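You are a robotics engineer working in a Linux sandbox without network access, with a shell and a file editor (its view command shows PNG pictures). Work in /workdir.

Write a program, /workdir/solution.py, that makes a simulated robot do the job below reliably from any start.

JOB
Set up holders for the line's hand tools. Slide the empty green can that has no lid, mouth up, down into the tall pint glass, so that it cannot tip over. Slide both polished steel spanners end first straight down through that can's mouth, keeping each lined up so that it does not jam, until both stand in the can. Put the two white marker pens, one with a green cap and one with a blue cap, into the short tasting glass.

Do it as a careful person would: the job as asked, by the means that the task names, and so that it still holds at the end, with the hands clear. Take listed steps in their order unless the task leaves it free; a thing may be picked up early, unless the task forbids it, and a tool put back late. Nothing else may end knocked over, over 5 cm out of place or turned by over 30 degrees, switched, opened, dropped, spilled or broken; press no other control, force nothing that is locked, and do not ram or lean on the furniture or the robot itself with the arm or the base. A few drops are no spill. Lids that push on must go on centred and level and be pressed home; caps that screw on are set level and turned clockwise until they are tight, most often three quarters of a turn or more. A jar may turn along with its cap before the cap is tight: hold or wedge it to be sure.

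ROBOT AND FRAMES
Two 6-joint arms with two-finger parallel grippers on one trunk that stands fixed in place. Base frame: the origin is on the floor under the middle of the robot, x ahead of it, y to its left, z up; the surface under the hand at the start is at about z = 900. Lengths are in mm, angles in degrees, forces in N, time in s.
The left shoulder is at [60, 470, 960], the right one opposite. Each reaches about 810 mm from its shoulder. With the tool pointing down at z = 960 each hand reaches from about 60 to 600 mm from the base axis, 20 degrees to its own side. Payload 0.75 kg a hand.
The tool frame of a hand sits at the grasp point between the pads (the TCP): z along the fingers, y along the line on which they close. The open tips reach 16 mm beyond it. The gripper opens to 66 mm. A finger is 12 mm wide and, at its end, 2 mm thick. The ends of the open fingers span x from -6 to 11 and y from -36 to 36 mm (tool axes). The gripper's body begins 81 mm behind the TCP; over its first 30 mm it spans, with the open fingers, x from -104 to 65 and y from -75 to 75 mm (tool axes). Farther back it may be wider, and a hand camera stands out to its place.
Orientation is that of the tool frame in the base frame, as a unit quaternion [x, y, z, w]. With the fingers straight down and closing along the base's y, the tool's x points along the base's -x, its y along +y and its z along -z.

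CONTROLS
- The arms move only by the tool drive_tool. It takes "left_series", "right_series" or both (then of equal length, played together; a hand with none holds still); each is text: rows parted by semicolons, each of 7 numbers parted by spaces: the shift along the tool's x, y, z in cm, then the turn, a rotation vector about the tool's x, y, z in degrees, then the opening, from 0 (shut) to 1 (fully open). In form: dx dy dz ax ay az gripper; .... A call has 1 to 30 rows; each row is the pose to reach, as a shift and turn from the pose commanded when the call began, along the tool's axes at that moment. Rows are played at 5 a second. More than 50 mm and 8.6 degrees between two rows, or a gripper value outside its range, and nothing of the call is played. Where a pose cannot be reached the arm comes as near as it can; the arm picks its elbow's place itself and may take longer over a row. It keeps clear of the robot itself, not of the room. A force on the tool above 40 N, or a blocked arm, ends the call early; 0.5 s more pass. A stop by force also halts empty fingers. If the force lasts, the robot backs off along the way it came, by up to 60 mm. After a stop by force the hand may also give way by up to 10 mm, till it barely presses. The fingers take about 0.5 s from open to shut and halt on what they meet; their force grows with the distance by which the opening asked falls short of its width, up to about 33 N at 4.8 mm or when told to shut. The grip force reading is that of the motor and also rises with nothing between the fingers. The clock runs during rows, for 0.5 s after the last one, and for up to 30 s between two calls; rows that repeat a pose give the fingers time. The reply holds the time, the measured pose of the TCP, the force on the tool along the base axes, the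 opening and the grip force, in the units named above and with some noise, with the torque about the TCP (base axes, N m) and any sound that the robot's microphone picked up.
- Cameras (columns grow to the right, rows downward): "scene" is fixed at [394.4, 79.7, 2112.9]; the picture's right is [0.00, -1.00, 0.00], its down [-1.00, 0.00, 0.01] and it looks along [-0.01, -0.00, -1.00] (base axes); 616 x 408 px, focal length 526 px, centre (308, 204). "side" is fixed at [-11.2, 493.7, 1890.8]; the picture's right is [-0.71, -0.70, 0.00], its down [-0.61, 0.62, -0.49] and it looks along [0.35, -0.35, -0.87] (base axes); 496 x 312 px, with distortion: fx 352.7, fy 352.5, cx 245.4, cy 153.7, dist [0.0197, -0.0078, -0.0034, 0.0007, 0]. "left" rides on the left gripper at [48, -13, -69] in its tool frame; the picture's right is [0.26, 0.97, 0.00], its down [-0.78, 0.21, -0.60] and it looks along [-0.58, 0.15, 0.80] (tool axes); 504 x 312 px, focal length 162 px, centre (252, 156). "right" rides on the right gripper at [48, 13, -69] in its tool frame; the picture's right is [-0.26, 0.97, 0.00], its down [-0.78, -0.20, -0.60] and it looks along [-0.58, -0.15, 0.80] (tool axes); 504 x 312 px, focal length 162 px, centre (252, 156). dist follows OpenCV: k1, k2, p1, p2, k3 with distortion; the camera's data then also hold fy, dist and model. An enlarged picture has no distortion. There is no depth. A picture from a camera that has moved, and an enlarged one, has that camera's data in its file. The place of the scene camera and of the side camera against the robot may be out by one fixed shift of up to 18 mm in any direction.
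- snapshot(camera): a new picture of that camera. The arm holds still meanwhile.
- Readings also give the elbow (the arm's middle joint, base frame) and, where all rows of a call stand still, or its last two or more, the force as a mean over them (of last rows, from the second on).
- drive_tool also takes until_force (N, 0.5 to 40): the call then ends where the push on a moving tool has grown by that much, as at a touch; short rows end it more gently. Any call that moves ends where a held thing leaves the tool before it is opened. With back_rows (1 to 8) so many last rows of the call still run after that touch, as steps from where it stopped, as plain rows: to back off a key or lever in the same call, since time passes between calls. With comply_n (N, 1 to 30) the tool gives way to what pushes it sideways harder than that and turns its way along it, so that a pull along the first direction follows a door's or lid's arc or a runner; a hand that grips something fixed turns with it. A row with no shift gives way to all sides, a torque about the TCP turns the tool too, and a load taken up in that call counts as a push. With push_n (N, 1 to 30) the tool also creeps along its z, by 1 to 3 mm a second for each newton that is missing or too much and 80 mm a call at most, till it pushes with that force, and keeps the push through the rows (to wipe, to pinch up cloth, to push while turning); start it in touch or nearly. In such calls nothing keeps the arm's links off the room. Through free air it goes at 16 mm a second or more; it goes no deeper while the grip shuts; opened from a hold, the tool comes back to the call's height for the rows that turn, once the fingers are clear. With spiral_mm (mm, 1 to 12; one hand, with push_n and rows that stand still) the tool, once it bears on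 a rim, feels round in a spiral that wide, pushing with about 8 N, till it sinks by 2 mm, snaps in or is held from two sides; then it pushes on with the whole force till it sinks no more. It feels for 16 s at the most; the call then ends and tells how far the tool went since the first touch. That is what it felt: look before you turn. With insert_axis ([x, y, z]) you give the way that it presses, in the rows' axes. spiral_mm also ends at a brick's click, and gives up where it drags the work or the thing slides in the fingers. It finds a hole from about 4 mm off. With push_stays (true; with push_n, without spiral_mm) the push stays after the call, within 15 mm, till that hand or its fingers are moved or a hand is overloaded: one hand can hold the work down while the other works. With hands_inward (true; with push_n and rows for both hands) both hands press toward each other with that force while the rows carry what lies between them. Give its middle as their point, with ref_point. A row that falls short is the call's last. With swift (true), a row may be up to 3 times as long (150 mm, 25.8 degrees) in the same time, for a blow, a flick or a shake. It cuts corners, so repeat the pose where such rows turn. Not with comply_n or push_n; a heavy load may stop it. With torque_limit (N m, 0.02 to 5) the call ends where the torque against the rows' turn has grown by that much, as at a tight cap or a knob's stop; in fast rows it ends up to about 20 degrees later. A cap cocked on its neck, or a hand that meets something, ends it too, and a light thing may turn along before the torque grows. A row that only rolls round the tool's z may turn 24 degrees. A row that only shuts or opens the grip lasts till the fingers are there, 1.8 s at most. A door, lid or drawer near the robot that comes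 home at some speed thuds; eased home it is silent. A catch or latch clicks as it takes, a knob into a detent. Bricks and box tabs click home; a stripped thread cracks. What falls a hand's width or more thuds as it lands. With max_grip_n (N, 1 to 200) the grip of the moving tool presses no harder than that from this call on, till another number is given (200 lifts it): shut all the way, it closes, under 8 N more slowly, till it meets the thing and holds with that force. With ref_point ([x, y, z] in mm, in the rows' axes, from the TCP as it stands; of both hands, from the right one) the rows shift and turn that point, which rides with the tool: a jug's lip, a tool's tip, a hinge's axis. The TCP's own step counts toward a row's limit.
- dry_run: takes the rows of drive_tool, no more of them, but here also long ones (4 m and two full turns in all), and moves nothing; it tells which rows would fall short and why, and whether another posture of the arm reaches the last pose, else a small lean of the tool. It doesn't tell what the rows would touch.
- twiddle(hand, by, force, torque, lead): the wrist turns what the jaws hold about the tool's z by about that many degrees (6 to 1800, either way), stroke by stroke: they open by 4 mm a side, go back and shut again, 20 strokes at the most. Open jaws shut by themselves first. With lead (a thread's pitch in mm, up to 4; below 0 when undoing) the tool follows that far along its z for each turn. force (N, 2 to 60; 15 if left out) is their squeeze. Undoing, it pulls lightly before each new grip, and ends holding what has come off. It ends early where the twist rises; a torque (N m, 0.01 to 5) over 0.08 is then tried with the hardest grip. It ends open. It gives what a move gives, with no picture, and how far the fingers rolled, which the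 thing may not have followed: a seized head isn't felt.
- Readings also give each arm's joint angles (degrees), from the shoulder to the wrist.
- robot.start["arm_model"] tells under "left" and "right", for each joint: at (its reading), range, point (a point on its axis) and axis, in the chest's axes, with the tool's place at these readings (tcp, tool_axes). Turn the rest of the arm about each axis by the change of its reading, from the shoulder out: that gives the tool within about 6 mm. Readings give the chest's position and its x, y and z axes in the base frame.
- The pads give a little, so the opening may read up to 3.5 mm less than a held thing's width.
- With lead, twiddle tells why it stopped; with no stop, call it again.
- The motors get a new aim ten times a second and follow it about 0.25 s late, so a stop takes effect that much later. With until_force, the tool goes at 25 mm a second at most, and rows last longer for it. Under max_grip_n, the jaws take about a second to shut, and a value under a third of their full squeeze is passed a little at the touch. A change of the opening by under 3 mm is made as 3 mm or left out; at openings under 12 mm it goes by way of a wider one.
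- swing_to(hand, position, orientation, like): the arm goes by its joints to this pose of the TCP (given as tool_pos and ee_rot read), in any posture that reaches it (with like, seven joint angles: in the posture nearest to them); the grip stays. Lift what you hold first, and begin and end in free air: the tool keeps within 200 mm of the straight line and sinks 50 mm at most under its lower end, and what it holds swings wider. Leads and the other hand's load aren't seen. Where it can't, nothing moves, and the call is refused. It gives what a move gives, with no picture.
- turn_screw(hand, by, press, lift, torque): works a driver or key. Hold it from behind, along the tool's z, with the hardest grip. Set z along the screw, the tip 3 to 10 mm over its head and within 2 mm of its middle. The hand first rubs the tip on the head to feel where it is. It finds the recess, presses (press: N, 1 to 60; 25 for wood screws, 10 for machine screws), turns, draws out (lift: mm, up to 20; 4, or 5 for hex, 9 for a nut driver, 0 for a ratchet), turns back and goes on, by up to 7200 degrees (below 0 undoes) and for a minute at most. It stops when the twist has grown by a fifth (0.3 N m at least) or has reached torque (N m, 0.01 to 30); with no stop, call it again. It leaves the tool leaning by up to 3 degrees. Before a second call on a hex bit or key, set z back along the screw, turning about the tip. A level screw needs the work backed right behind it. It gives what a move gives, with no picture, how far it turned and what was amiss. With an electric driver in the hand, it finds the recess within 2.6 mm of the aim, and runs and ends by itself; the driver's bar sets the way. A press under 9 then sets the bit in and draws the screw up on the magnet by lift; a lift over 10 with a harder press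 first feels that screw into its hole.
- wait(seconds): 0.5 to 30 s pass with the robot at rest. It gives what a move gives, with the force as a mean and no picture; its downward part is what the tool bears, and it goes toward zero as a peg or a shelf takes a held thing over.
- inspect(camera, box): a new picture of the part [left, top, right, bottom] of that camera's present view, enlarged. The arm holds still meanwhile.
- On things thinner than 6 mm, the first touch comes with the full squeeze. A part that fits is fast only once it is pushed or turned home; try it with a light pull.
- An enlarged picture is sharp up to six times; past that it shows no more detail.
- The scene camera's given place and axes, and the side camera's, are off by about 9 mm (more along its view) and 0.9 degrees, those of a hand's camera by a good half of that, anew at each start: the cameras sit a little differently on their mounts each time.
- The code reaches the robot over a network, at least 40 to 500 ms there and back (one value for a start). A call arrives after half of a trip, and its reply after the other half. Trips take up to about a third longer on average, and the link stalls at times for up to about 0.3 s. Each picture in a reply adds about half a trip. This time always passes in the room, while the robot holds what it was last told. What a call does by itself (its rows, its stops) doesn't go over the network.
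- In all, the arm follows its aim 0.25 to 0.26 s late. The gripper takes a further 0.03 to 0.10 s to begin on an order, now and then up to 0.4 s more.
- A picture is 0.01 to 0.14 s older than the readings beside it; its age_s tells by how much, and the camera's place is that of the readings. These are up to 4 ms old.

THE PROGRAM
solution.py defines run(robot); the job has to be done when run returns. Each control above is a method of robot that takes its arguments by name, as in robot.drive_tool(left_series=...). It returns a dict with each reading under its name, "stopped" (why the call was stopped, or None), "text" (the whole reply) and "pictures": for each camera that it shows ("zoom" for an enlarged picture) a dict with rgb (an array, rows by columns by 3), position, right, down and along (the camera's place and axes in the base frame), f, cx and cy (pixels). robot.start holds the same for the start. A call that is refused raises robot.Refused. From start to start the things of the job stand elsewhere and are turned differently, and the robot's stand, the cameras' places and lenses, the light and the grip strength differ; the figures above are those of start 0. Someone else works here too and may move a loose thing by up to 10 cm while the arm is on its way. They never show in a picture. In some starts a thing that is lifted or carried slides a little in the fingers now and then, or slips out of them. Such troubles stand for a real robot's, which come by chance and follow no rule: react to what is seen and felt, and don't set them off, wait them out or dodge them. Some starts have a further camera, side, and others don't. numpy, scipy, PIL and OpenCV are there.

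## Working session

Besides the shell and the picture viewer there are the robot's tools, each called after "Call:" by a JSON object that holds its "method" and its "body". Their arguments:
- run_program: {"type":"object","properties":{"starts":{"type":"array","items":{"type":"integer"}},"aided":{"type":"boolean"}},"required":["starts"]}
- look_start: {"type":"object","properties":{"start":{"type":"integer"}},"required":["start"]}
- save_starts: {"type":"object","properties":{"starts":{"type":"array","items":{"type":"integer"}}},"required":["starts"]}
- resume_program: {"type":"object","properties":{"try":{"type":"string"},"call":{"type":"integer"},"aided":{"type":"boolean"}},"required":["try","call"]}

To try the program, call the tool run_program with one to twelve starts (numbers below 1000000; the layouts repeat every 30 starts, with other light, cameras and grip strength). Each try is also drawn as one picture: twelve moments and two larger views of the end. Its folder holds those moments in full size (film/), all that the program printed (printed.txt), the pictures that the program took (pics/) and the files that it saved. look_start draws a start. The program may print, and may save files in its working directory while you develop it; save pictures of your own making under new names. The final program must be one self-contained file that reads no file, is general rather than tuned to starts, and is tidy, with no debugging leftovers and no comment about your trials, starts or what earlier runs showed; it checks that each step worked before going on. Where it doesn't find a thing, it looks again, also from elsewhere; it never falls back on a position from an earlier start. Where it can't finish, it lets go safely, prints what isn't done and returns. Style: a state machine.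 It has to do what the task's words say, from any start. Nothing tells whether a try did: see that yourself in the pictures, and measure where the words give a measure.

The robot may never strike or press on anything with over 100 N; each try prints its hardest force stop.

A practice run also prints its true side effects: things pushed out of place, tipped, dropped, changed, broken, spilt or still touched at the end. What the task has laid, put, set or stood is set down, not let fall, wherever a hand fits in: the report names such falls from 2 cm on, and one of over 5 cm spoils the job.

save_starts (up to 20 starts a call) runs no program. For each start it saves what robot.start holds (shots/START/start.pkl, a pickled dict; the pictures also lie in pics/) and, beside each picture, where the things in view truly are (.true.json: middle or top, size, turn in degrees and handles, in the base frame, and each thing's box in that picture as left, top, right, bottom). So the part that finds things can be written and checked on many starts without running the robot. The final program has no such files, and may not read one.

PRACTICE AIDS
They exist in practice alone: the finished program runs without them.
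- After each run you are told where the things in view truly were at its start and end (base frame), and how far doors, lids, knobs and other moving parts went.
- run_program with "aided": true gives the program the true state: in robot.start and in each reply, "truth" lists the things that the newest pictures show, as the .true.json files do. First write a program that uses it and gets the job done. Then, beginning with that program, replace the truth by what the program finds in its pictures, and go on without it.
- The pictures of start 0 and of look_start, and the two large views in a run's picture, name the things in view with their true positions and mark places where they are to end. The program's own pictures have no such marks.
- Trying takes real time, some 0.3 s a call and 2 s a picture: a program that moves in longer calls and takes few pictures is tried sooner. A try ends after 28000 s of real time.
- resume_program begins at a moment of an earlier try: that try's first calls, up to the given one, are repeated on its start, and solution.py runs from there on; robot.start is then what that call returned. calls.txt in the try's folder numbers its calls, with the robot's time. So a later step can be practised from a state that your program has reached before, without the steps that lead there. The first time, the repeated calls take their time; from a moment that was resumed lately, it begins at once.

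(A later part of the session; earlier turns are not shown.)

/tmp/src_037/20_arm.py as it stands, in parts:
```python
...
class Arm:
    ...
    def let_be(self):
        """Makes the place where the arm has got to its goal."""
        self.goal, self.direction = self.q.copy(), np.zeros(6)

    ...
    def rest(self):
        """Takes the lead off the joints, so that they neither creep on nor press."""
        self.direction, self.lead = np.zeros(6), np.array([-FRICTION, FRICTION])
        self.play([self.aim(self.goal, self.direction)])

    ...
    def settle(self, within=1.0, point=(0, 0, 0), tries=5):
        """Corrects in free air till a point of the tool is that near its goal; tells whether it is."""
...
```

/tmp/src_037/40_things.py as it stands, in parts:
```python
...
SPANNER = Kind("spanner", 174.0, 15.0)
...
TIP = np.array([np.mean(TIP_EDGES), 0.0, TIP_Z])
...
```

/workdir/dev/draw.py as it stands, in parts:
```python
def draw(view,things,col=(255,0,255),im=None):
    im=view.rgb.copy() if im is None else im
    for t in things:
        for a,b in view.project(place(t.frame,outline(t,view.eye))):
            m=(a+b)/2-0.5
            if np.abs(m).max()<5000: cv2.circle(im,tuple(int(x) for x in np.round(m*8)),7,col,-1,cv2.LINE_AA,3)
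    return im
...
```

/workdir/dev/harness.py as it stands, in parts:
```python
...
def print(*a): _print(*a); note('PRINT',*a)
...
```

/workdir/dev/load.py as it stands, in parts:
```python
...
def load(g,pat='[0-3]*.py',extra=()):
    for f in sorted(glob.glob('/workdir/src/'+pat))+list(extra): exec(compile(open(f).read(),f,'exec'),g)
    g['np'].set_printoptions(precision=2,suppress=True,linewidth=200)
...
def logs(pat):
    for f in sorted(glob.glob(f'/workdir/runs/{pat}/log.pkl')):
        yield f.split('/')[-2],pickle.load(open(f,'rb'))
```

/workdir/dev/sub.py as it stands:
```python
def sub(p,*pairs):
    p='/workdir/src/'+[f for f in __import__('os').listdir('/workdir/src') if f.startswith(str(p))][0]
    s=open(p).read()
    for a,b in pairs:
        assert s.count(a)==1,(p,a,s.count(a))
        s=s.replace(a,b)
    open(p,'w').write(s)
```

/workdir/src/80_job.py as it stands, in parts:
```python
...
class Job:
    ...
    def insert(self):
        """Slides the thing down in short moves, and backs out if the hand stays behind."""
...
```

View /workdir/view/a.png

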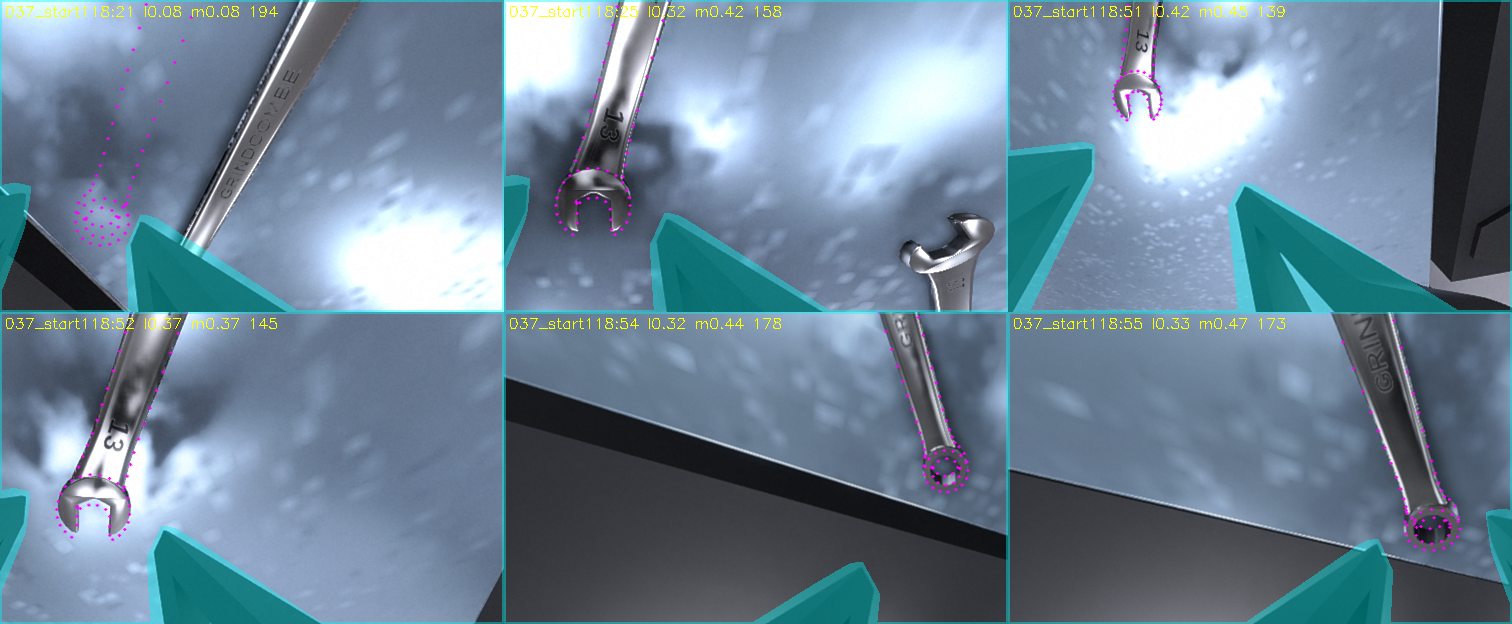

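```bash
cd /workdir; python3 - <<'E'
import sys; sys.path.insert(0,'/workdir/dev')
from load import *
load(globals(),pat='[0-6]*.py',extra=['/workdir/dev/truthlib.py','/workdir/dev/draw.py'])
(n,d),=logs('037_start118')
for i in (50,52,53):
    for t in d['shots'][i]['truth']:
        if 'span' in t['name'] or i==50: print(i,t['name'],t.get('centre'),t.get('size'),t.get('turn',t.get('yaw')),t.get('tilt'))
E
python3 dev/shots.py 037_start118 50,53 1 1.0 raw; cat src/30_cameras.py
```

```text
50 open can [571.0, 2.0, 1024.0] [66.0, 66.0, 154.0] -142.0 1
50 sample glass [573.0, 2.0, 975.0] [87.0, 84.0, 150.0] 179.0 0
50 spanner [574.0, -4.0, 1038.0] [174.0, 30.0, 9.0] -39.0 84
50 rail spanner [337.0, -5.0, 904.0] [174.0, 30.0, 9.0] 39.0 1
50 marker pen [440.0, -366.0, 909.0] [135.0, 20.0, 18.0] 28.0 0
50 tasting glass [638.0, -114.0, 946.0] [80.0, 78.0, 92.0] -133.0 0
50 marker pen [297.0, -341.0, 909.0] [135.0, 20.0, 18.0] -24.0 0
50 green start button [600.0, -543.0, 967.0] None None None
50 pilsner can [524.0, -720.0, 978.0] [66.0, 66.0, 157.0] -85.0 0
50 red stop button [600.0, -617.0, 967.0] None None None
50 batch card [600.0, -410.0, 901.0] [127.0, 76.0, 2.0] 0.0 0
50 speed dial [663.0, -546.0, 971.0] None None None
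50 emergency stop [665.0, -624.0, 985.0] None None None
52 spanner [574.0, -4.0, 1038.0] [174.0, 30.0, 9.0] -39.0 84
52 rail spanner [337.0, -5.0, 904.0] [174.0, 30.0, 9.0] 39.0 1
53 spanner [574.0, -4.0, 1038.0] [174.0, 30.0, 9.0] -39.0 84
53 rail spanner [337.0, -5.0, 904.0] [174.0, 30.0, 9.0] 39.0 1
# ------------------------------------------------- cameras and calibration

WORK_LOW, WORK_HIGH = np.array([200.0, -490.0]), np.array([820.0, 520.0])
SCENE_SPREAD = np.array([12, 12, 15, 0.7, 0.7, 0.7])
CALIBRATION_POSTURES = np.array([[35, 10, 65, -5, 100, 10], [30, 25, 45, 25, 95, 30], [30, 15, 65, 35, 75, 145],
                                 [30, 0, 85, 35, 70, 135], [45, -8, 88, 0, 80, -75], [60, 15, 65, -10, 60, -145],
                                 [60, 20, 60, -50, 105, -130], [50, 30, 40, -40, 110, -140]], float)
SEARCH_POSTURES = np.array([[30, 5, 52, 0, 105, 0], [5, -5, 55, 0, 95, 160], [40, 10, 45, 0, 85, 160]], float)
GRAIN_GRID = level_grid(WORK_LOW, WORK_HIGH, 1.5, TABLE)


def grain_map(view):
    """The speckle of the bench seen from above, evened out in contrast, and where it is usable."""
    detail = view.f / abs(view.eye[2] - TABLE) * 1.5
    rgb = cv2.GaussianBlur(view.rgb, (0, 0), max(0.3, 0.35 * detail))
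    rgb = view.sample(rgb, GRAIN_GRID).astype(np.float32)
    grey = rgb @ np.float32([0.5, 0.35, 0.15])
    usable = ((grey > 80) & (rgb[..., 2] > rgb[..., 0] - 12)).astype(np.uint8)
    usable = cv2.erode(usable, np.ones((5, 5), np.uint8)).astype(np.float32)

    def mean(image, sigma):
        return cv2.GaussianBlur(image * usable, (0, 0), sigma) / (cv2.GaussianBlur(usable, (0, 0), sigma) + 1e-3)

    grain = (mean(grey, 1.0) - mean(grey, 4.0)) * usable
    return np.clip(grain / np.sqrt(mean(grain ** 2, 7.0) + 1.0), -2.5, 2.5), usable


def peak_offset(before, at, after):
    curve = before - 2 * at + after
    return 0.5 * (before - after) / curve if curve < 0 else 0.0


def match_grain(reference, view, reach, half=20):
    """Patches of bench in a view: their pixels, and where they lie in the reference map.

    The speckle turns from light to dark near glare, so either sign of the correlation counts."""
    grain, usable = grain_map(view)
    padded = cv2.copyMakeBorder(reference, reach, reach, reach, reach, cv2.BORDER_CONSTANT, value=0)
    side = 2 * half + 1
    energy = cv2.boxFilter(padded ** 2, -1, (side, side), normalize=False) + 0.1 * side ** 2
    seen, known = [], []
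    for i, j in itertools.product(range(half, grain.shape[0] - half, half), range(half, grain.shape[1] - half, half)):
        window = np.s_[i - half:i + half + 1, j - half:j + half + 1]
        patch = grain[window]
        if usable[window].mean() < 0.75 or patch.std() < 0.35:
            continue
        fit = cv2.matchTemplate(padded[i - half:i + half + 1 + 2 * reach, j - half:j + half + 1 + 2 * reach],
                                patch, cv2.TM_CCORR)
        fit = np.abs(fit) / np.sqrt((patch ** 2).sum() * energy[i:i + 2 * reach + 1, j:j + 2 * reach + 1])
        u, v = np.unravel_index(fit.argmax(), fit.shape)
        if fit[u, v] > 0.35 and min(u, v) > 0 and max(u, v) < 2 * reach:
            shift = [u - reach + peak_offset(*fit[u - 1:u + 2, v]), v - reach + peak_offset(*fit[u, v - 1:v + 2]), 0]
            seen.append(GRAIN_GRID[i, j])
            known.append(GRAIN_GRID[i, j] + 1.5 * np.array(shift))
    return view.project(np.reshape(seen, (-1, 3))), np.reshape(known, (-1, 3))


def register(reference, view, reaches):
    """Lays a hand's picture on the reference map; gives the pixels and bench points that agree."""
    weight = np.diag([0.05] * 3 + [0.12] * 3)
    chance = np.random.default_rng(0)
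    error = np.zeros(6)
    for reach in reaches:
        pixels, points = match_grain(reference, view.moved(view.frame @ nudge(error)), reach)
        if len(points) < 12:
            return pixels[:0], points[:0]

        def misfit(x):
            return (view.moved(view.frame @ nudge(x)).on_level(pixels, TABLE) - points)[:, :2]

        if reach > 10:
            now = misfit(error)
            slope = np.stack([(misfit(error + d) - now) / 0.01 for d in np.eye(6) * 0.01], -1)
            picks = [chance.choice(len(points), 3, replace=False) for _ in range(300)]
            steps = [np.linalg.lstsq(np.vstack([*slope[k], weight]), -np.append(now[k], weight @ error), rcond=None)[0]
                     for k in picks]
            error = error + max(steps, key=lambda s: np.maximum(0, 36 - ((now + slope @ s) ** 2).sum(1)).sum())
        error = least_squares(lambda x: np.append(misfit(x), weight @ x), error, loss="cauchy", f_scale=1.5).x
    agree = np.linalg.norm(misfit(error), axis=1) < 3
    if agree.sum() < max(12, 0.6 * len(agree)):
        agree[:] = False
    return pixels[agree], points[agree]


class Cameras:
    """Takes pictures, and gives them the true poses of their cameras once it is calibrated."""

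    def __init__(self, robot, arms):
        self.robot, self.arms = robot, arms
        self.lens = View.of(robot.start["pictures"]["scene"])
        self.errors = np.zeros(6)

    def scene_frame(self, errors=None):
        return self.lens.frame @ nudge(self.errors if errors is None else errors)

    def enlarge(self, camera, box):
        """A picture of a part of a camera's view. Enlarged pictures are free of distortion."""
        return View.of(self.robot.inspect(camera=camera, box=[round(float(x)) for x in box])["pictures"]["zoom"])

    def screened(self, view, owner, interest=None):
        """Adds the parts of the arms as screens, except those that lie well beyond the point of interest."""
        parts = [part for arm in self.arms for part in arm_screens(arm)[:2 if arm is owner else None]]
        view.screens = [part for part in parts if interest is None or view.depth(part).min() < view.depth(interest) + 25]
        return view

    @staticmethod
    def box_around(lens, points, most):
        pixels = lens.project(points)
        low, high = np.clip(pixels.min(0), 0, lens.size), np.clip(pixels.max(0), 0, lens.size)
        half = lens.size / 2 * np.clip(((high - low) / lens.size).max(), 1 / most, 1)
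        middle = np.clip((low + high) / 2, half, lens.size - half)
        return np.append(middle - half, middle + half)

    def close_up(self, points, arm=None):
        """A picture of some points, as large as they allow: from overhead, or by the camera of an arm."""
        if arm:
            view = self.enlarge(arm.name, self.box_around(arm.lens.moved(arm.eye_frame), points, 5))
            view = view.moved(arm.camera_frame(arm.q, view.frame))
        else:
            lens = self.lens.moved(self.scene_frame())
            view = self.enlarge("scene", self.box_around(lens, points, 5)).moved(lens.frame)
        return self.screened(view, arm, points.mean(0))

    def mosaic(self, camera, lens, times=3):
        """All that a camera sees of the work area, blended from enlarged tiles that overlap a little."""
        size = tuple(int(x) for x in lens.size * times)
        total = np.zeros((*size[::-1], 4), np.float32)
        wanted = np.clip(lens.project(level_grid(WORK_LOW, WORK_HIGH, 20.0, TABLE + 60).reshape(-1, 3)), 0, lens.size)
        tile = lens.size / 2.8
        low = np.minimum(wanted.min(0), lens.size - tile)
        high = np.maximum(wanted.max(0), low + tile)
        for corner in itertools.product(*map(np.linspace, low, high - tile, np.ceil((high - low - 12) / (tile - 12)).astype(int))):
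            if np.all((wanted > corner) & (wanted < corner + tile), axis=1).any():
                part = self.enlarge(camera, [*corner, *(corner + tile)])
                ramps = [np.minimum(np.arange(n) + 0.1, np.arange(n)[::-1] + 0.1).clip(0, 40) for n in part.rgb.shape[:2]]
                weighted = np.float32(np.dstack([part.rgb, np.ones(part.rgb.shape[:2])]) * np.outer(*ramps)[..., None])
                scale = lens.f * times / part.f
                shift = lens.centre * times - 0.5 - (part.centre - 0.5) * scale
                total += cv2.warpAffine(weighted, np.column_stack([np.eye(2) * scale, shift]), size, flags=cv2.INTER_CUBIC)
        canvas = np.uint8(np.clip(total[..., :3] / np.maximum(total[..., 3:], 1e-3), 0, 255))
        return View(canvas, lens.frame, lens.f * times, lens.centre * times)

    def overview(self, arm=None):
        """The work area as the overhead camera sees it, or as the camera of an arm does."""
        if arm:
            return self.screened(self.mosaic(arm.name, arm.lens.moved(arm.eye_frame)), arm)
        return self.screened(self.mosaic("scene", self.lens.moved(self.scene_frame())), None)

    def glimpse(self, arm):
        """A whole picture of a hand's camera, with what it takes to place it once the arm is calibrated."""
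        view = self.enlarge(arm.name, [0, 0, *arm.lens.size])
        return arm, arm.q, view

    def calibrate(self, overview, glimpses):
        """Fits the errors of joints and camera mounts, so that the hands see the bench as the overview does.

        Gives the glimpses that agree with the fit."""
        reference = grain_map(overview)[0]
        spread = np.concatenate([SCENE_SPREAD] + [ERROR_SPREAD] * len(self.arms))
        x = np.concatenate([self.errors] + [arm.errors for arm in self.arms])

        def frame(x, glimpse):
            arm, q, raw = glimpse
            return arm.camera_frame(q, raw.frame, x[6:].reshape(len(self.arms), -1)[self.arms.index(arm)])

        def misfits(x):
            scene = overview.moved(self.scene_frame(x[:6]))
            return [glimpse[2].moved(frame(x, glimpse)).project(scene.on_level(overhead, TABLE)) - pixels
                    for glimpse, pixels, overhead in matches]

        for reaches in ((36, 7, 3), (14, 4)):
            matches = []
            for glimpse in glimpses:
                guess = overview.frame @ inverse(self.scene_frame(x[:6])) @ frame(x, glimpse)
                pixels, points = register(reference, glimpse[2].moved(guess), reaches)
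                if len(points):
                    matches.append((glimpse, pixels, overview.project(points)))
            if not matches:
                return []
            x = least_squares(lambda x: np.append(np.concatenate(misfits(x)), x / spread), x,
                              x_scale=spread, loss="soft_l1", f_scale=0.7, max_nfev=15).x
        self.errors = x[:6]
        for arm, errors in zip(self.arms, x[6:].reshape(len(self.arms), -1)):
            arm.errors = errors
        return [match[0] for match, misfit in zip(matches, misfits(x)) if np.median(np.linalg.norm(misfit, axis=1)) < 1.2]
```

View /workdir/view/a.png

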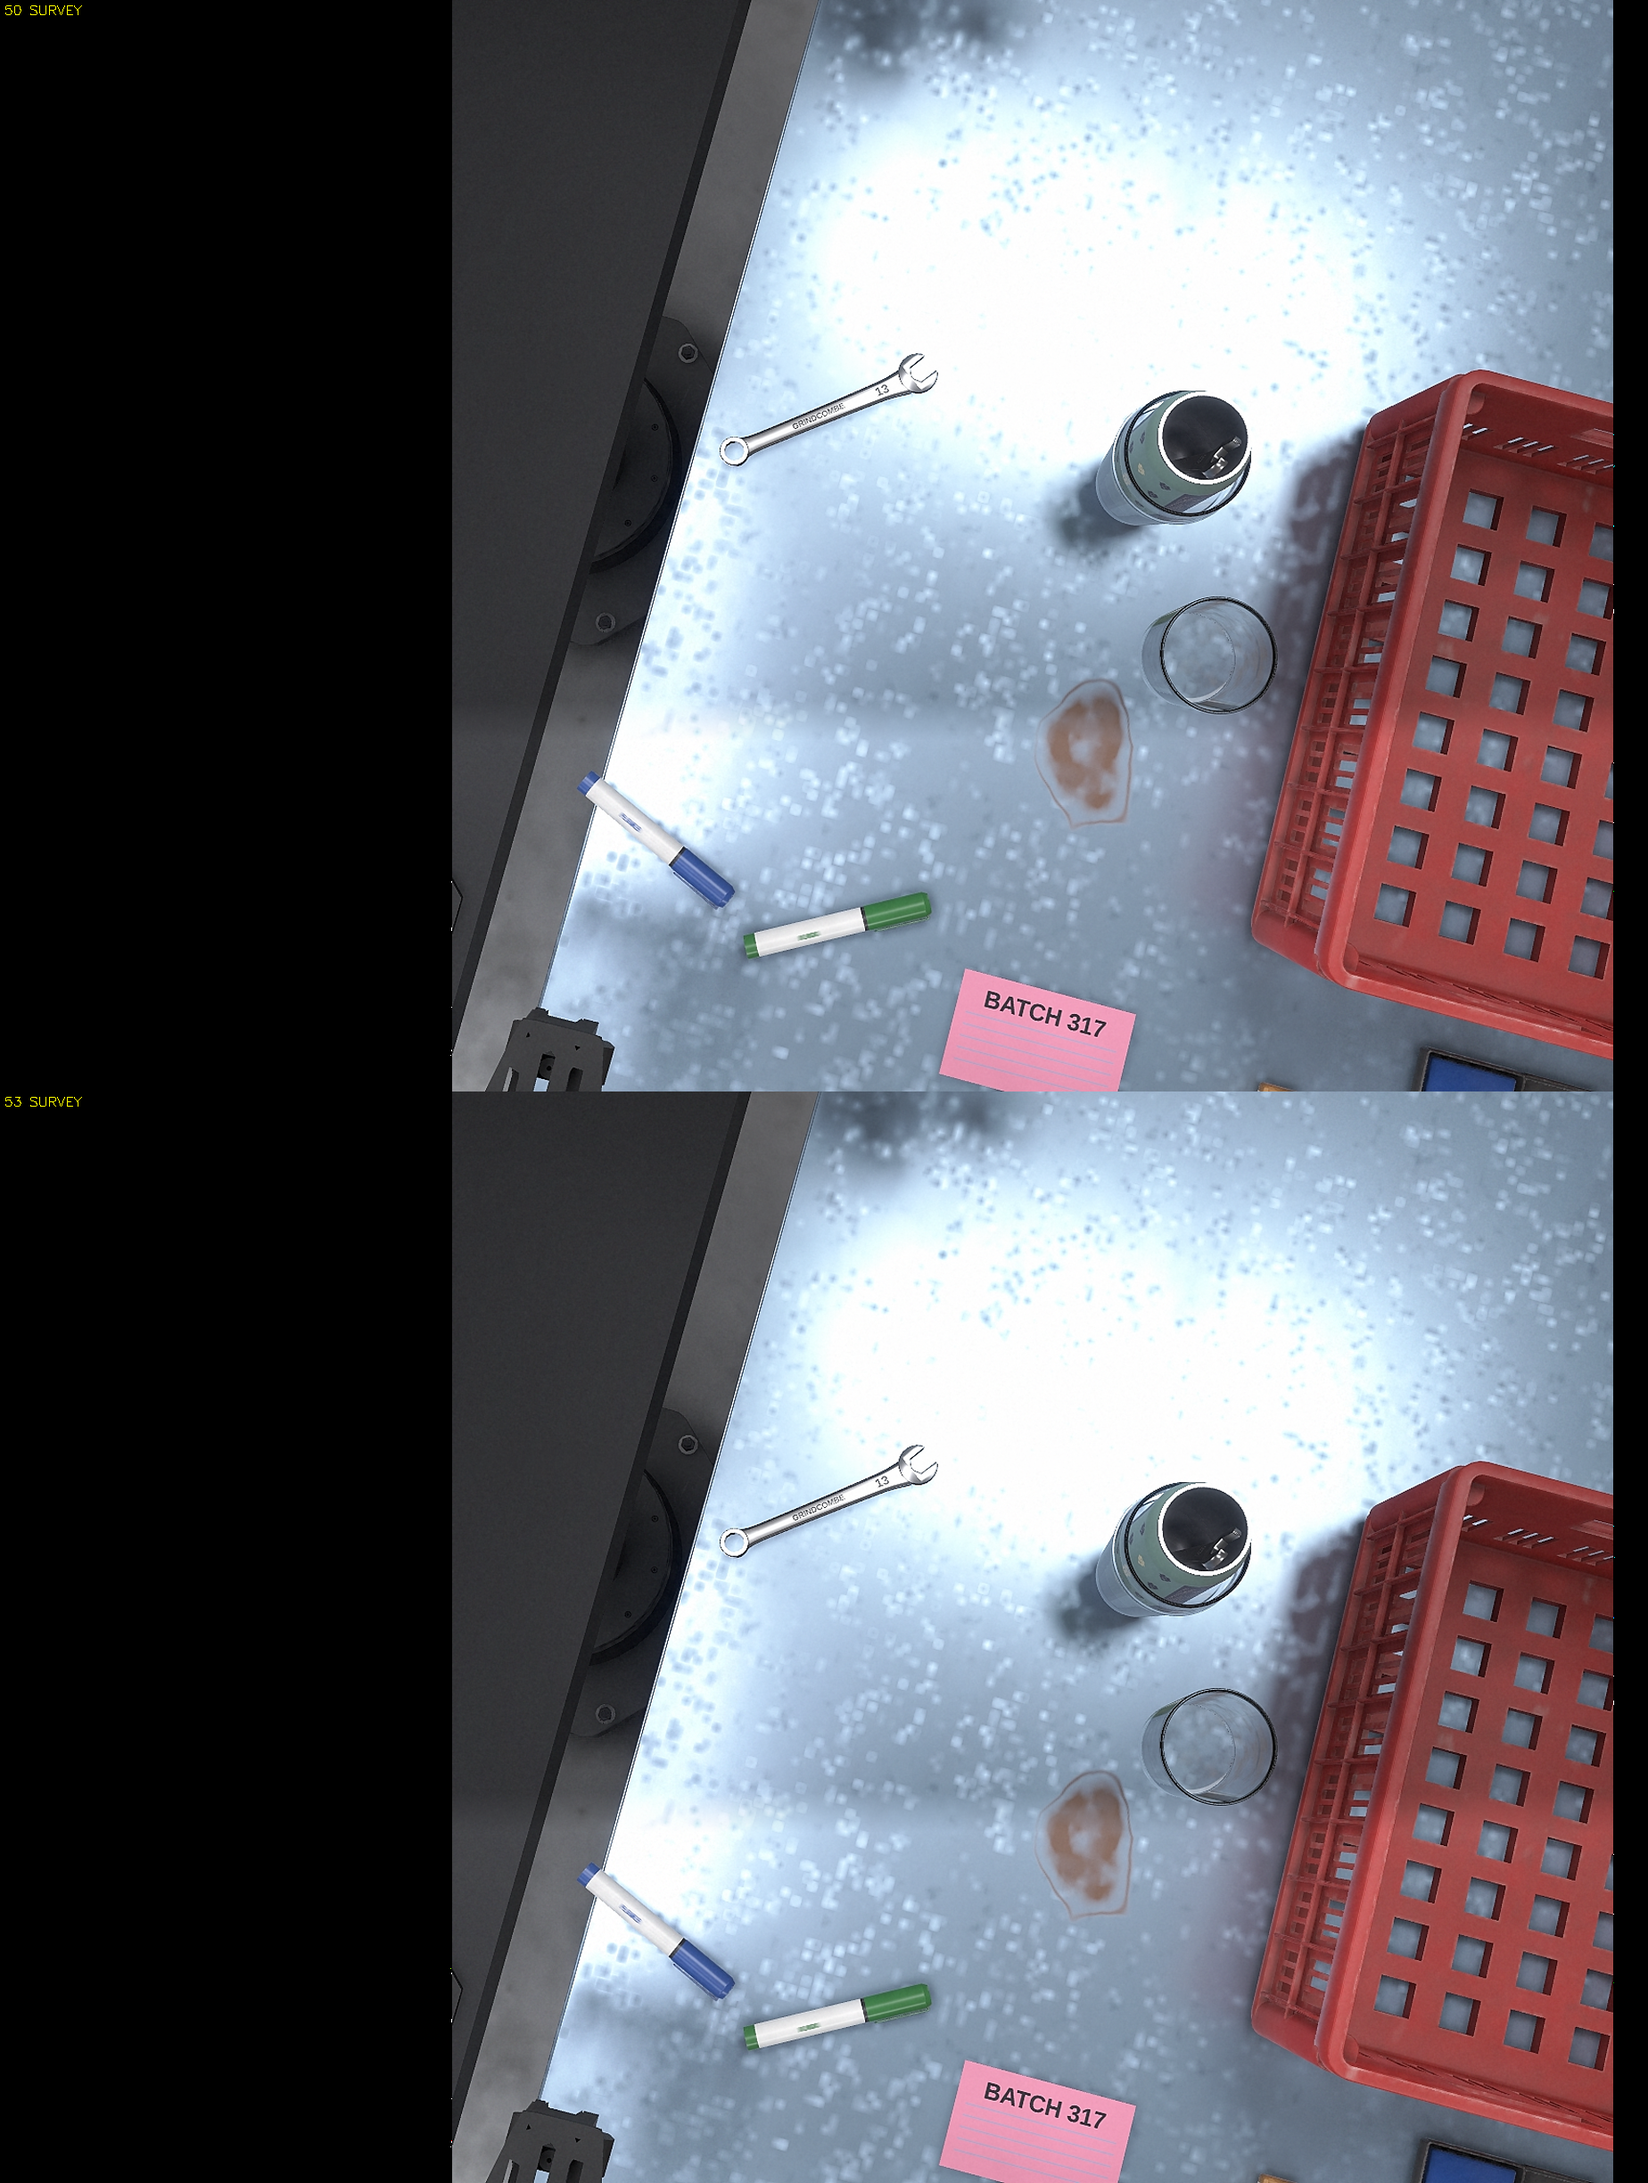

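```bash
cd /workdir; python3 - <<'E'
import sys; sys.path.insert(0,'/workdir/dev')
from sub import sub
sub('80',('''        if kind is SPANNER:         # the fingertips rest on the bench
            arm.let_be()
            arm.rest()
''','''        if kind is SPANNER:         # the fingertips are to rest on the bench without pressing
            arm.let_be()
            arm.rest()
            arm.settle(2.5, TIP, 2)
'''))
E
cat src/50_vision.py
```

```text
# ------------------------------------------------------------------ vision

# Round things as (place along the axis, radius): what makes their silhouette, and the rings drawn on them.
PROFILES = {CAN: [(-77, 25.5), (-71.3, 31.3), (-66, 33), (59.5, 33), (66, 31), (72.7, 27)],
            PEN: [(-67.5, 8.5), (23, 9), (66, 8.7), (67.5, 7.5)]}
RINGS = {CAN: [(76.7, 29.3), (77, 26.7), (-71.3, 31.3)], PEN: [(-58, 8.6), (21, 8.8)],
         PINT: [(75, 42.0), (75, 39.5)], TASTING: [(46, 39.8), (46, 37.4)]}


def circle(x, radius, count=36):
    angles = np.linspace(0, 2 * math.pi, count + 1)
    return np.column_stack([np.full(count + 1, x), radius * np.cos(angles), radius * np.sin(angles)])


def pieces(line, length=5.0):
    """A line through points, cut into short pieces (pairs of points)."""
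    cuts = [np.linspace(a, b, math.ceil(np.linalg.norm(b - a) / length) + 1) for a, b in zip(line, line[1:])]
    return np.concatenate([np.stack([cut[:-1], cut[1:]], 1) for cut in cuts])


def spanner_pieces():
    """The spanner's edges, with the steel to their left; z is half its thickness there."""
    def round_about(centre, radius, half_thickness, count):
        return circle(half_thickness, radius, count)[:, [1, 2, 0]] + [*centre, 0]

    handle = np.array([(-68.5, -7.5, 2), (-63, -6.5, 2), (-55, -6, 2), (0, -6, 2), (20, -6.4, 2), (43, -7.2, 2), (60, -9.2, 2)])
    jaw = np.array([(82.5, 12, 3), (69, 7.2, 3), (67.6, 0, 3), (73, -5.5, 3), (86.5, -2.4, 3)])[::-1]
    lines = [handle, handle[::-1] * [1, -1, 1], jaw, round_about(OPEN_HEAD, 14.7, 3, 24)[3:24],
             round_about(RING_HEAD, 10.6, 4.5, 16), round_about(RING_HEAD, 7.0, 4.5, 10)[::-1]]
    return np.concatenate([pieces(line) for line in lines])


SPANNER_PIECES = spanner_pieces()
ON_RING = SPANNER_PIECES[:, 0, 2] > 4       # thick enough to show a second edge when seen aslant
ON_NECK = SPANNER_PIECES[:, :, 0].mean(1) > RING_HEAD[0] + 7.5


def outline(thing, eye):
    """Pieces of the edges that a thing shows to an eye, in the thing's own frame."""
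    kind, eye = thing.kind, place(inverse(thing.frame), eye)
    if kind is SPANNER:
        along, sight = SPANNER_PIECES[:, 1] - SPANNER_PIECES[:, 0], eye - SPANNER_PIECES[:, 0]
        averted = np.sign(np.cross(along, sight)[:, 2]) * np.sign(eye[2])
        joined = np.linalg.norm(SPANNER_PIECES[1:, 0] - SPANNER_PIECES[:-1, 1], axis=1) < 0.1
        corners = SPANNER_PIECES[1:, 0][joined & (averted[1:] != averted[:-1])]
        silhouette = SPANNER_PIECES * np.where([False, False, True], averted[:, None, None], 1)
        creased = ON_RING & (averted * eye[2] < 0) & (0.5 < abs(unit(eye - [*RING_HEAD, 0])[2]) < 0.96)
        return np.concatenate([silhouette[~(creased & ON_NECK)], silhouette[creased] * [1, 1, -1],
                               np.stack([corners, corners * [1, 1, -1]], 1)])
    found = []
    if kind in PROFILES:
        points = np.vstack([circle(*ring) for ring in PROFILES[kind]])
        local = (points - eye) @ axes_along(unit(-eye), [0.6, 0.48, 0.64])
        hull = cv2.convexHull(np.float32(local[:, 1:] / np.maximum(local[:, :1], 1) * 1000), returnPoints=False).ravel()
        found.append(pieces(points[np.append(hull, hull[0])], 6.0))
    for x, radius in RINGS[kind]:
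        ring = pieces(circle(x, radius, 12 if kind is PEN else 36), 10.0)
        seen_whole = kind not in PROFILES or (kind is CAN and eye[0] > x > 0)
        found.append(ring if seen_whole else ring[ring.mean(1)[:, 1:] @ eye[1:] > radius ** 2])
    return np.concatenate(found)


def edge_field(rgb):
    """For each pixel a vector at twice the angle of the edge there, about 1 long where that edge stands out."""
    image = cv2.GaussianBlur(rgb.astype(np.float32), (0, 0), 1.0)
    gx, gy = (cv2.Sobel(image, -1, *order, scale=0.125) for order in ((1, 0), (0, 1)))
    xx, yy, xy = (cv2.transform(product, np.ones((1, 3), np.float32)) for product in (gx * gx, gy * gy, gx * gy))
    usual = 1.2 * cv2.GaussianBlur(np.sqrt(xx + yy), (0, 0), 6.0) + 1.5
    return np.dstack([yy - xx, -2 * xy]) / (xx + yy + usual ** 2)[..., None]


def changes(view, backdrop):
    """A view that is light where it differs from an earlier one from the same place, and dark elsewhere."""
    before = cv2.warpPerspective(backdrop.rgb, view.matrix @ np.linalg.inv(backdrop.matrix), view.rgb.shape[1::-1],
                                 borderMode=cv2.BORDER_REPLICATE)
    now, before = (cv2.GaussianBlur(np.float32(image), (0, 0), 0.8) for image in (view.rgb, before))
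    before *= np.median((now + 1) / (before + 1), axis=(0, 1))
    gap = np.maximum(now - cv2.dilate(before, None), cv2.erode(before, None) - now).max(2)
    light = cv2.morphologyEx(np.clip((gap - 3) / 14, 0, 1), cv2.MORPH_CLOSE, np.ones((3, 3)))
    other = View(np.uint8(np.dstack([20 + 100 * light] * 3)), view.frame, view.f, view.centre)
    other.screens = view.screens + backdrop.screens
    return other


def edge_vectors(along):
    """What edge_field gives for a clear edge that runs along each of these directions."""
    u, v = unit(along + 1e-9).T
    return np.column_stack([u * u - v * v, 2 * u * v])


class Look:
    """A view made ready for fitting.

    It leaves out what the arms and some things hide, the edges of things behind, and all under a level,
    except through the mouth of a holder that is given as a shaft."""

    def __init__(self, view, hiding=(), behind=(), level=0.0, shaft=None):
        self.view, self.level, self.shaft = view, level, shaft
        self.clear = 1 - cv2.morphologyEx(np.uint8(view.rgb.max(2) == 0), cv2.MORPH_OPEN, np.ones((21, 21)))
        for points in view.screens + [thing.skin() for thing in hiding]:
            corners = np.clip(view.project(points[view.depth(points) > 10]), -9999, 9999).astype(np.int32)
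            if len(corners) > 2:
                cv2.fillConvexPoly(self.clear, cv2.convexHull(corners), 0)
        for thing in behind:
            edges = place(thing.frame, outline(thing, view.eye))
            edges = view.project(edges[view.depth(edges).min(1) > 20]).astype(np.int32)
            cv2.polylines(self.clear, list(edges), False, 0, math.ceil(2 * view.f / np.linalg.norm(thing.end() - view.eye)))
        self.clear = cv2.erode(self.clear, np.ones((5, 5), np.uint8), borderValue=0).astype(np.float32)
        self.fields = {0: np.dstack([edge_field(view.rgb) * self.clear[..., None], self.clear])}

    def sees(self, points):
        return (self.view.sample(self.clear, points[None])[0] > 0.5) & (self.view.depth(points) > 20)

    def colours(self, points):
        return self.view.sample(self.view.rgb, points[None])[0][self.sees(points)].astype(float) + 1

    def outline(self, thing):
        edges = outline(thing, self.view.eye)
        points = place(thing.frame, edges[:, 0])
        shown = points[:, 2] > self.level
        if self.shaft:
            crossings = self.view.on_level(self.view.project(points), self.level)
            shown |= np.linalg.norm(crossings - self.shaft.top, axis=1) < self.shaft.kind.bore
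        return edges[shown] if shown.any() else edges

    def field(self, stage):
        """The edge field and what is in sight, blurred the more the higher the stage."""
        if stage not in self.fields:
            self.fields[stage] = cv2.GaussianBlur(self.field(stage - 1), (0, 0), 1.6 ** (stage - 1))
        return self.fields[stage]

    def scale(self, thing):
        """The mm to a pixel at a thing."""
        return max(self.view.depth(thing.centre), 60) / self.view.f

    def commands(self, thing):
        """Whether most of a thing is in sight, from above and in enough detail to tell it from others."""
        heads = self.sees(np.array([thing.end(-0.8), thing.end(0.8)]))
        return (self.sees(thing.around(6)).mean() > 0.66 and (thing.kind is not SPANNER or heads.all())
                and self.scale(thing) < 1.1 and unit(self.view.eye - thing.centre)[2] > 0.55)

    def scores(self, edges, frames, blur=0.1):
        """For each of some poses: how many pixels of an outline meet edges, and how many are in sight."""
        stage = int(np.clip(math.log(blur, 1.6) + 1, 0, 7))
        ends = np.vstack([edges.transpose(2, 1, 0).reshape(3, -1), np.ones(2 * len(edges))])
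        x, y, z = (np.float32(inverse(self.view.frame)[:3] @ frames) @ np.float32(ends)).transpose(1, 0, 2)
        zoom = np.float32(self.view.f) / np.where(z > 20, z, np.float32(1e-3))
        (u0, u1), (v0, v1) = (np.split(part * zoom + np.float32(centre - 0.5), 2, 1) for part, centre in zip((x, y), self.view.centre))
        field = cv2.remap(self.field(stage), np.clip((u0 + u1) / 2, -9, 9999), np.clip((v0 + v1) / 2, -9, 9999), cv2.INTER_LINEAR)
        u, v = u1 - u0, v1 - v0
        length = np.hypot(u, v) + 1e-3
        met = ((u * u - v * v) * field[..., 0] + 2 * u * v * field[..., 1]) / length
        return met.sum(1) * 1.25 ** stage, (length * field[..., 2]).sum(1)

    def evidence(self, thing, frames, blur=0.1):
        """For each of some poses of a thing: by how many pixels more of its outline meet edges than by chance."""
        met, in_sight = self.scores(self.outline(thing), frames, blur)
        return met - 0.12 * in_sight

    def match(self, thing):
        """The share of a thing's outline in sight that meets edges, and the mm in sight."""
        met, in_sight = np.ravel(self.scores(self.outline(thing), thing.frame[None])) * self.scale(thing)
        return met / max(in_sight, 40), in_sight


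def agreement(looks, thing):
    """The share of a thing's outline that meets edges, over several looks."""
    shares, lengths = np.array([look.match(thing) for look in looks]).T
    return shares @ lengths / max(lengths.sum(), 80)


def facing(thing, eye, alongs):
    """Points at some places along a round thing, on the side that it turns to an eye."""
    across = axes_along(thing.axis, eye - thing.centre)
    ring = thing.kind.radius * across[:, 1:] @ np.array([[-0.7, -0.35, 0, 0.35, 0.7], [0.7, 0.94, 1, 0.94, 0.7]])
    return (thing.centre + np.outer(alongs, thing.axis)[:, None] + ring.T).reshape(-1, 3)


def cap_colour(look, pen):
    """The colour of a pen's cap and plug against its white barrel: "green", "blue" or None.

    Of a standing pen only the upper end counts, since another pen may hide the lower one."""
    cap, barrel = (look.colours(facing(pen, look.view.eye, alongs))
                   for alongs in ([-63, *range(28, 64, 4)], range(-52, 17, 4)))
    if pen.upright:
        cap = look.colours(place(pen.frame, circle(math.copysign(63.5, pen.axis[2]), 4, 8)))
    if min(len(cap), len(barrel)) < 3:
        return None
    red, green, blue = np.median(cap, 0) / np.median(barrel, 0)
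    if red < 0.7 and max(green, blue) > 1.3 * red:
        return "green" if green > blue else "blue"
    return None


def end_shade(look, can, sign):
    """How light the mouth (1) or bottom (-1) of a can shows against its body; None if it is not in sight."""
    eye, x = look.view.eye, sign * CAN.length / 2
    disc = look.colours(place(can.frame, np.vstack([circle(x, radius, 12) for radius in (5, 10, 14, 18)])))
    body = look.colours(np.vstack([facing(can, eye, range(-60, 60, 8)), place(can.frame, circle(x, 28))]))
    if sign * unit(eye - can.end(sign)) @ can.axis < 0.3 or len(disc) < 25 or len(body) < 10:
        return None
    return np.percentile(disc.mean(1), 30) / np.percentile(body.mean(1), 80)


def spanner_match(look, spanner):
    """The match of a spanner's outline, and of its heads beyond what they meet when slid along, as on a straight edge."""
    shifts = [(x, y, 0) for x in (0, -1, 1) for y in (0, -1, 1)] + [(x, 0, 0) for x in (-14, -11, -8, -5, 5, 8, 11, 14)]
    edges, frames, scale = look.outline(spanner), np.array([spanner.frame @ pose(shift) for shift in shifts]), look.scale(spanner)
    parts = [edges[:, 0, 0] < -62, edges[:, 0, 0] > 62, np.abs(edges[:, 0, 0]) <= 62]
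    met, in_sight = np.array([look.scores(edges[part], frames, 0.7 / scale) for part in parts]).transpose(1, 0, 2) * scale
    whole = met[:, 0].sum() / max(in_sight[:, 0].sum(), 150)
    heads = (met[:2, :9].max(1) - met[:2, 9:].mean(1)).sum() / max(in_sight[:2, 0].sum(), 90)
    return math.sqrt(max(whole, 0) * max(heads, 0))


def likeness(look, thing):
    """How well a look shows a thing at its pose: the match of its outline, marked down for what does not suit."""
    share, eye = look.match(thing)[0], look.view.eye
    if thing.kind is PEN and not cap_colour(look, thing):
        return 0.0
    if thing.kind is SPANNER:
        steel = look.colours(np.linspace(thing.end(-0.7), thing.end(0.6), 20))
        coloured = len(steel) > 5 and np.median(steel.min(1) / steel.max(1)) < 0.6
        return 0.0 if coloured else min(share, spanner_match(look, thing))
    if thing.kind is CAN:
        if thing.upright and (end_shade(look, thing, 1) or 0) > 0.9:
            return 0.0
        parts = [look.colours(points) for points in (facing(thing, eye, range(-60, 75, 6)), place(thing.frame, circle(66, 31.5)))]
        green = max((np.mean(part[:, 1] > 1.03 * part[:, ::2].mean(1) + 1) for part in parts if len(part) > 10), default=1.0)
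        return share * min(1.0, green / 0.12)
    return share


def fit(thing, looks, spread, pivot=None, rounds=9):
    """The pose near a thing's own that best explains the looks.

    spread tells how far it may shift along, and turn about, the axes of the pivot (its own, if left out)."""
    pivot = thing.frame if pivot is None else pivot
    spread, chance = np.asarray(spread, float), np.random.default_rng(0)

    def frames(x):
        moves = np.tile(np.eye(4), (len(x), 1, 1))
        moves[:, :3, 3] = x[:, :3] * spread[:3]
        moves[:, :3, :3] = Rotation.from_rotvec(x[:, 3:] * spread[3:], degrees=True).as_matrix()
        return pivot @ moves @ (inverse(pivot) @ thing.frame)

    reach = max(spread[:3].max(), spread[3:].max() * thing.kind.length / 100)
    x = np.vstack([np.zeros(6), chance.normal(size=(1500, 6)) * chance.uniform(0.3, 1.2, (1500, 1))])
    best = thing
    for step in np.geomspace(0.3, 0.2 / reach, rounds):
        x = np.clip(x, -2.5, 2.5) * (spread > 0)
        poses, score = frames(x), -1.5 * (x ** 2).sum(1)
        for look in looks:
            scale = look.scale(thing)
            score += look.evidence(best, poses, max(0.6 * step * reach, 0.6) / scale) * scale
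        order = np.argsort(-score)[:40]
        best, x = Thing(thing.kind, poses[order[0]]), x[order]
        a, b, c = chance.integers(0, 40, (3, 500))
        steps = 0.5 * (x[b] - x[c]) * (chance.random((500, 1)) < 0.5) + step * chance.normal(size=(500, 6)) * chance.random((500, 1))
        x = np.vstack([x, x[np.minimum(a, b)] + steps])
    return best


def spots(look, thing, count):
    """Copies of a thing at the origin, moved to where its outline, seen from above, best meets a look's edges."""
    level, yaws = (thing.end()[2], [0]) if thing.upright else (thing.centre[2], range(0, 180, 4))
    grid = level_grid(WORK_LOW, WORK_HIGH, 0.75, level)
    field = edge_field(look.view.sample(look.view.rgb, grid)) * look.view.sample(look.clear, grid)[..., None]
    field = cv2.GaussianBlur(cv2.resize(field, None, fx=1 / 3, fy=1 / 3, interpolation=cv2.INTER_AREA), (0, 0), 0.5)
    edges = place(thing.frame, outline(thing, thing.centre + 2000 * UP + 0.1 * EX))
    edges = edges[np.abs(edges[:, 0, 2] - level) < 12] - thing.centre
    edges = np.concatenate([pieces(edge, 1.0) for edge in edges])
    scores = []
    for yaw in yaws:
        flat = (edges @ turn(UP, yaw).T)[..., 1::-1]
        kernel = np.zeros((81, 81, 2), np.float32)
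        for sign in (-1, 1):
            cells = np.round(sign * flat.mean(1) / 2.25).astype(int) + 40
            np.add.at(kernel, (cells[:, 1], cells[:, 0]), edge_vectors(flat[:, 1] - flat[:, 0]))
        scores.append(sum(cv2.filter2D(field[..., i], -1, kernel[..., i], borderType=cv2.BORDER_CONSTANT) for i in (0, 1)))
    best, turned = np.max(scores, 0), np.argmax(scores, 0)
    peaks = np.argwhere((best == cv2.dilate(best, np.ones((9, 9), np.uint8))) & (best > 0.1 * len(edges)))
    peaks = peaks[np.argsort(-best[tuple(peaks.T)])[:count]]
    return [thing.moved(pose([*(WORK_LOW + 0.75 + 2.25 * peak), 0], turn(UP, yaws[turned[tuple(peak)]]))) for peak in peaks]
```

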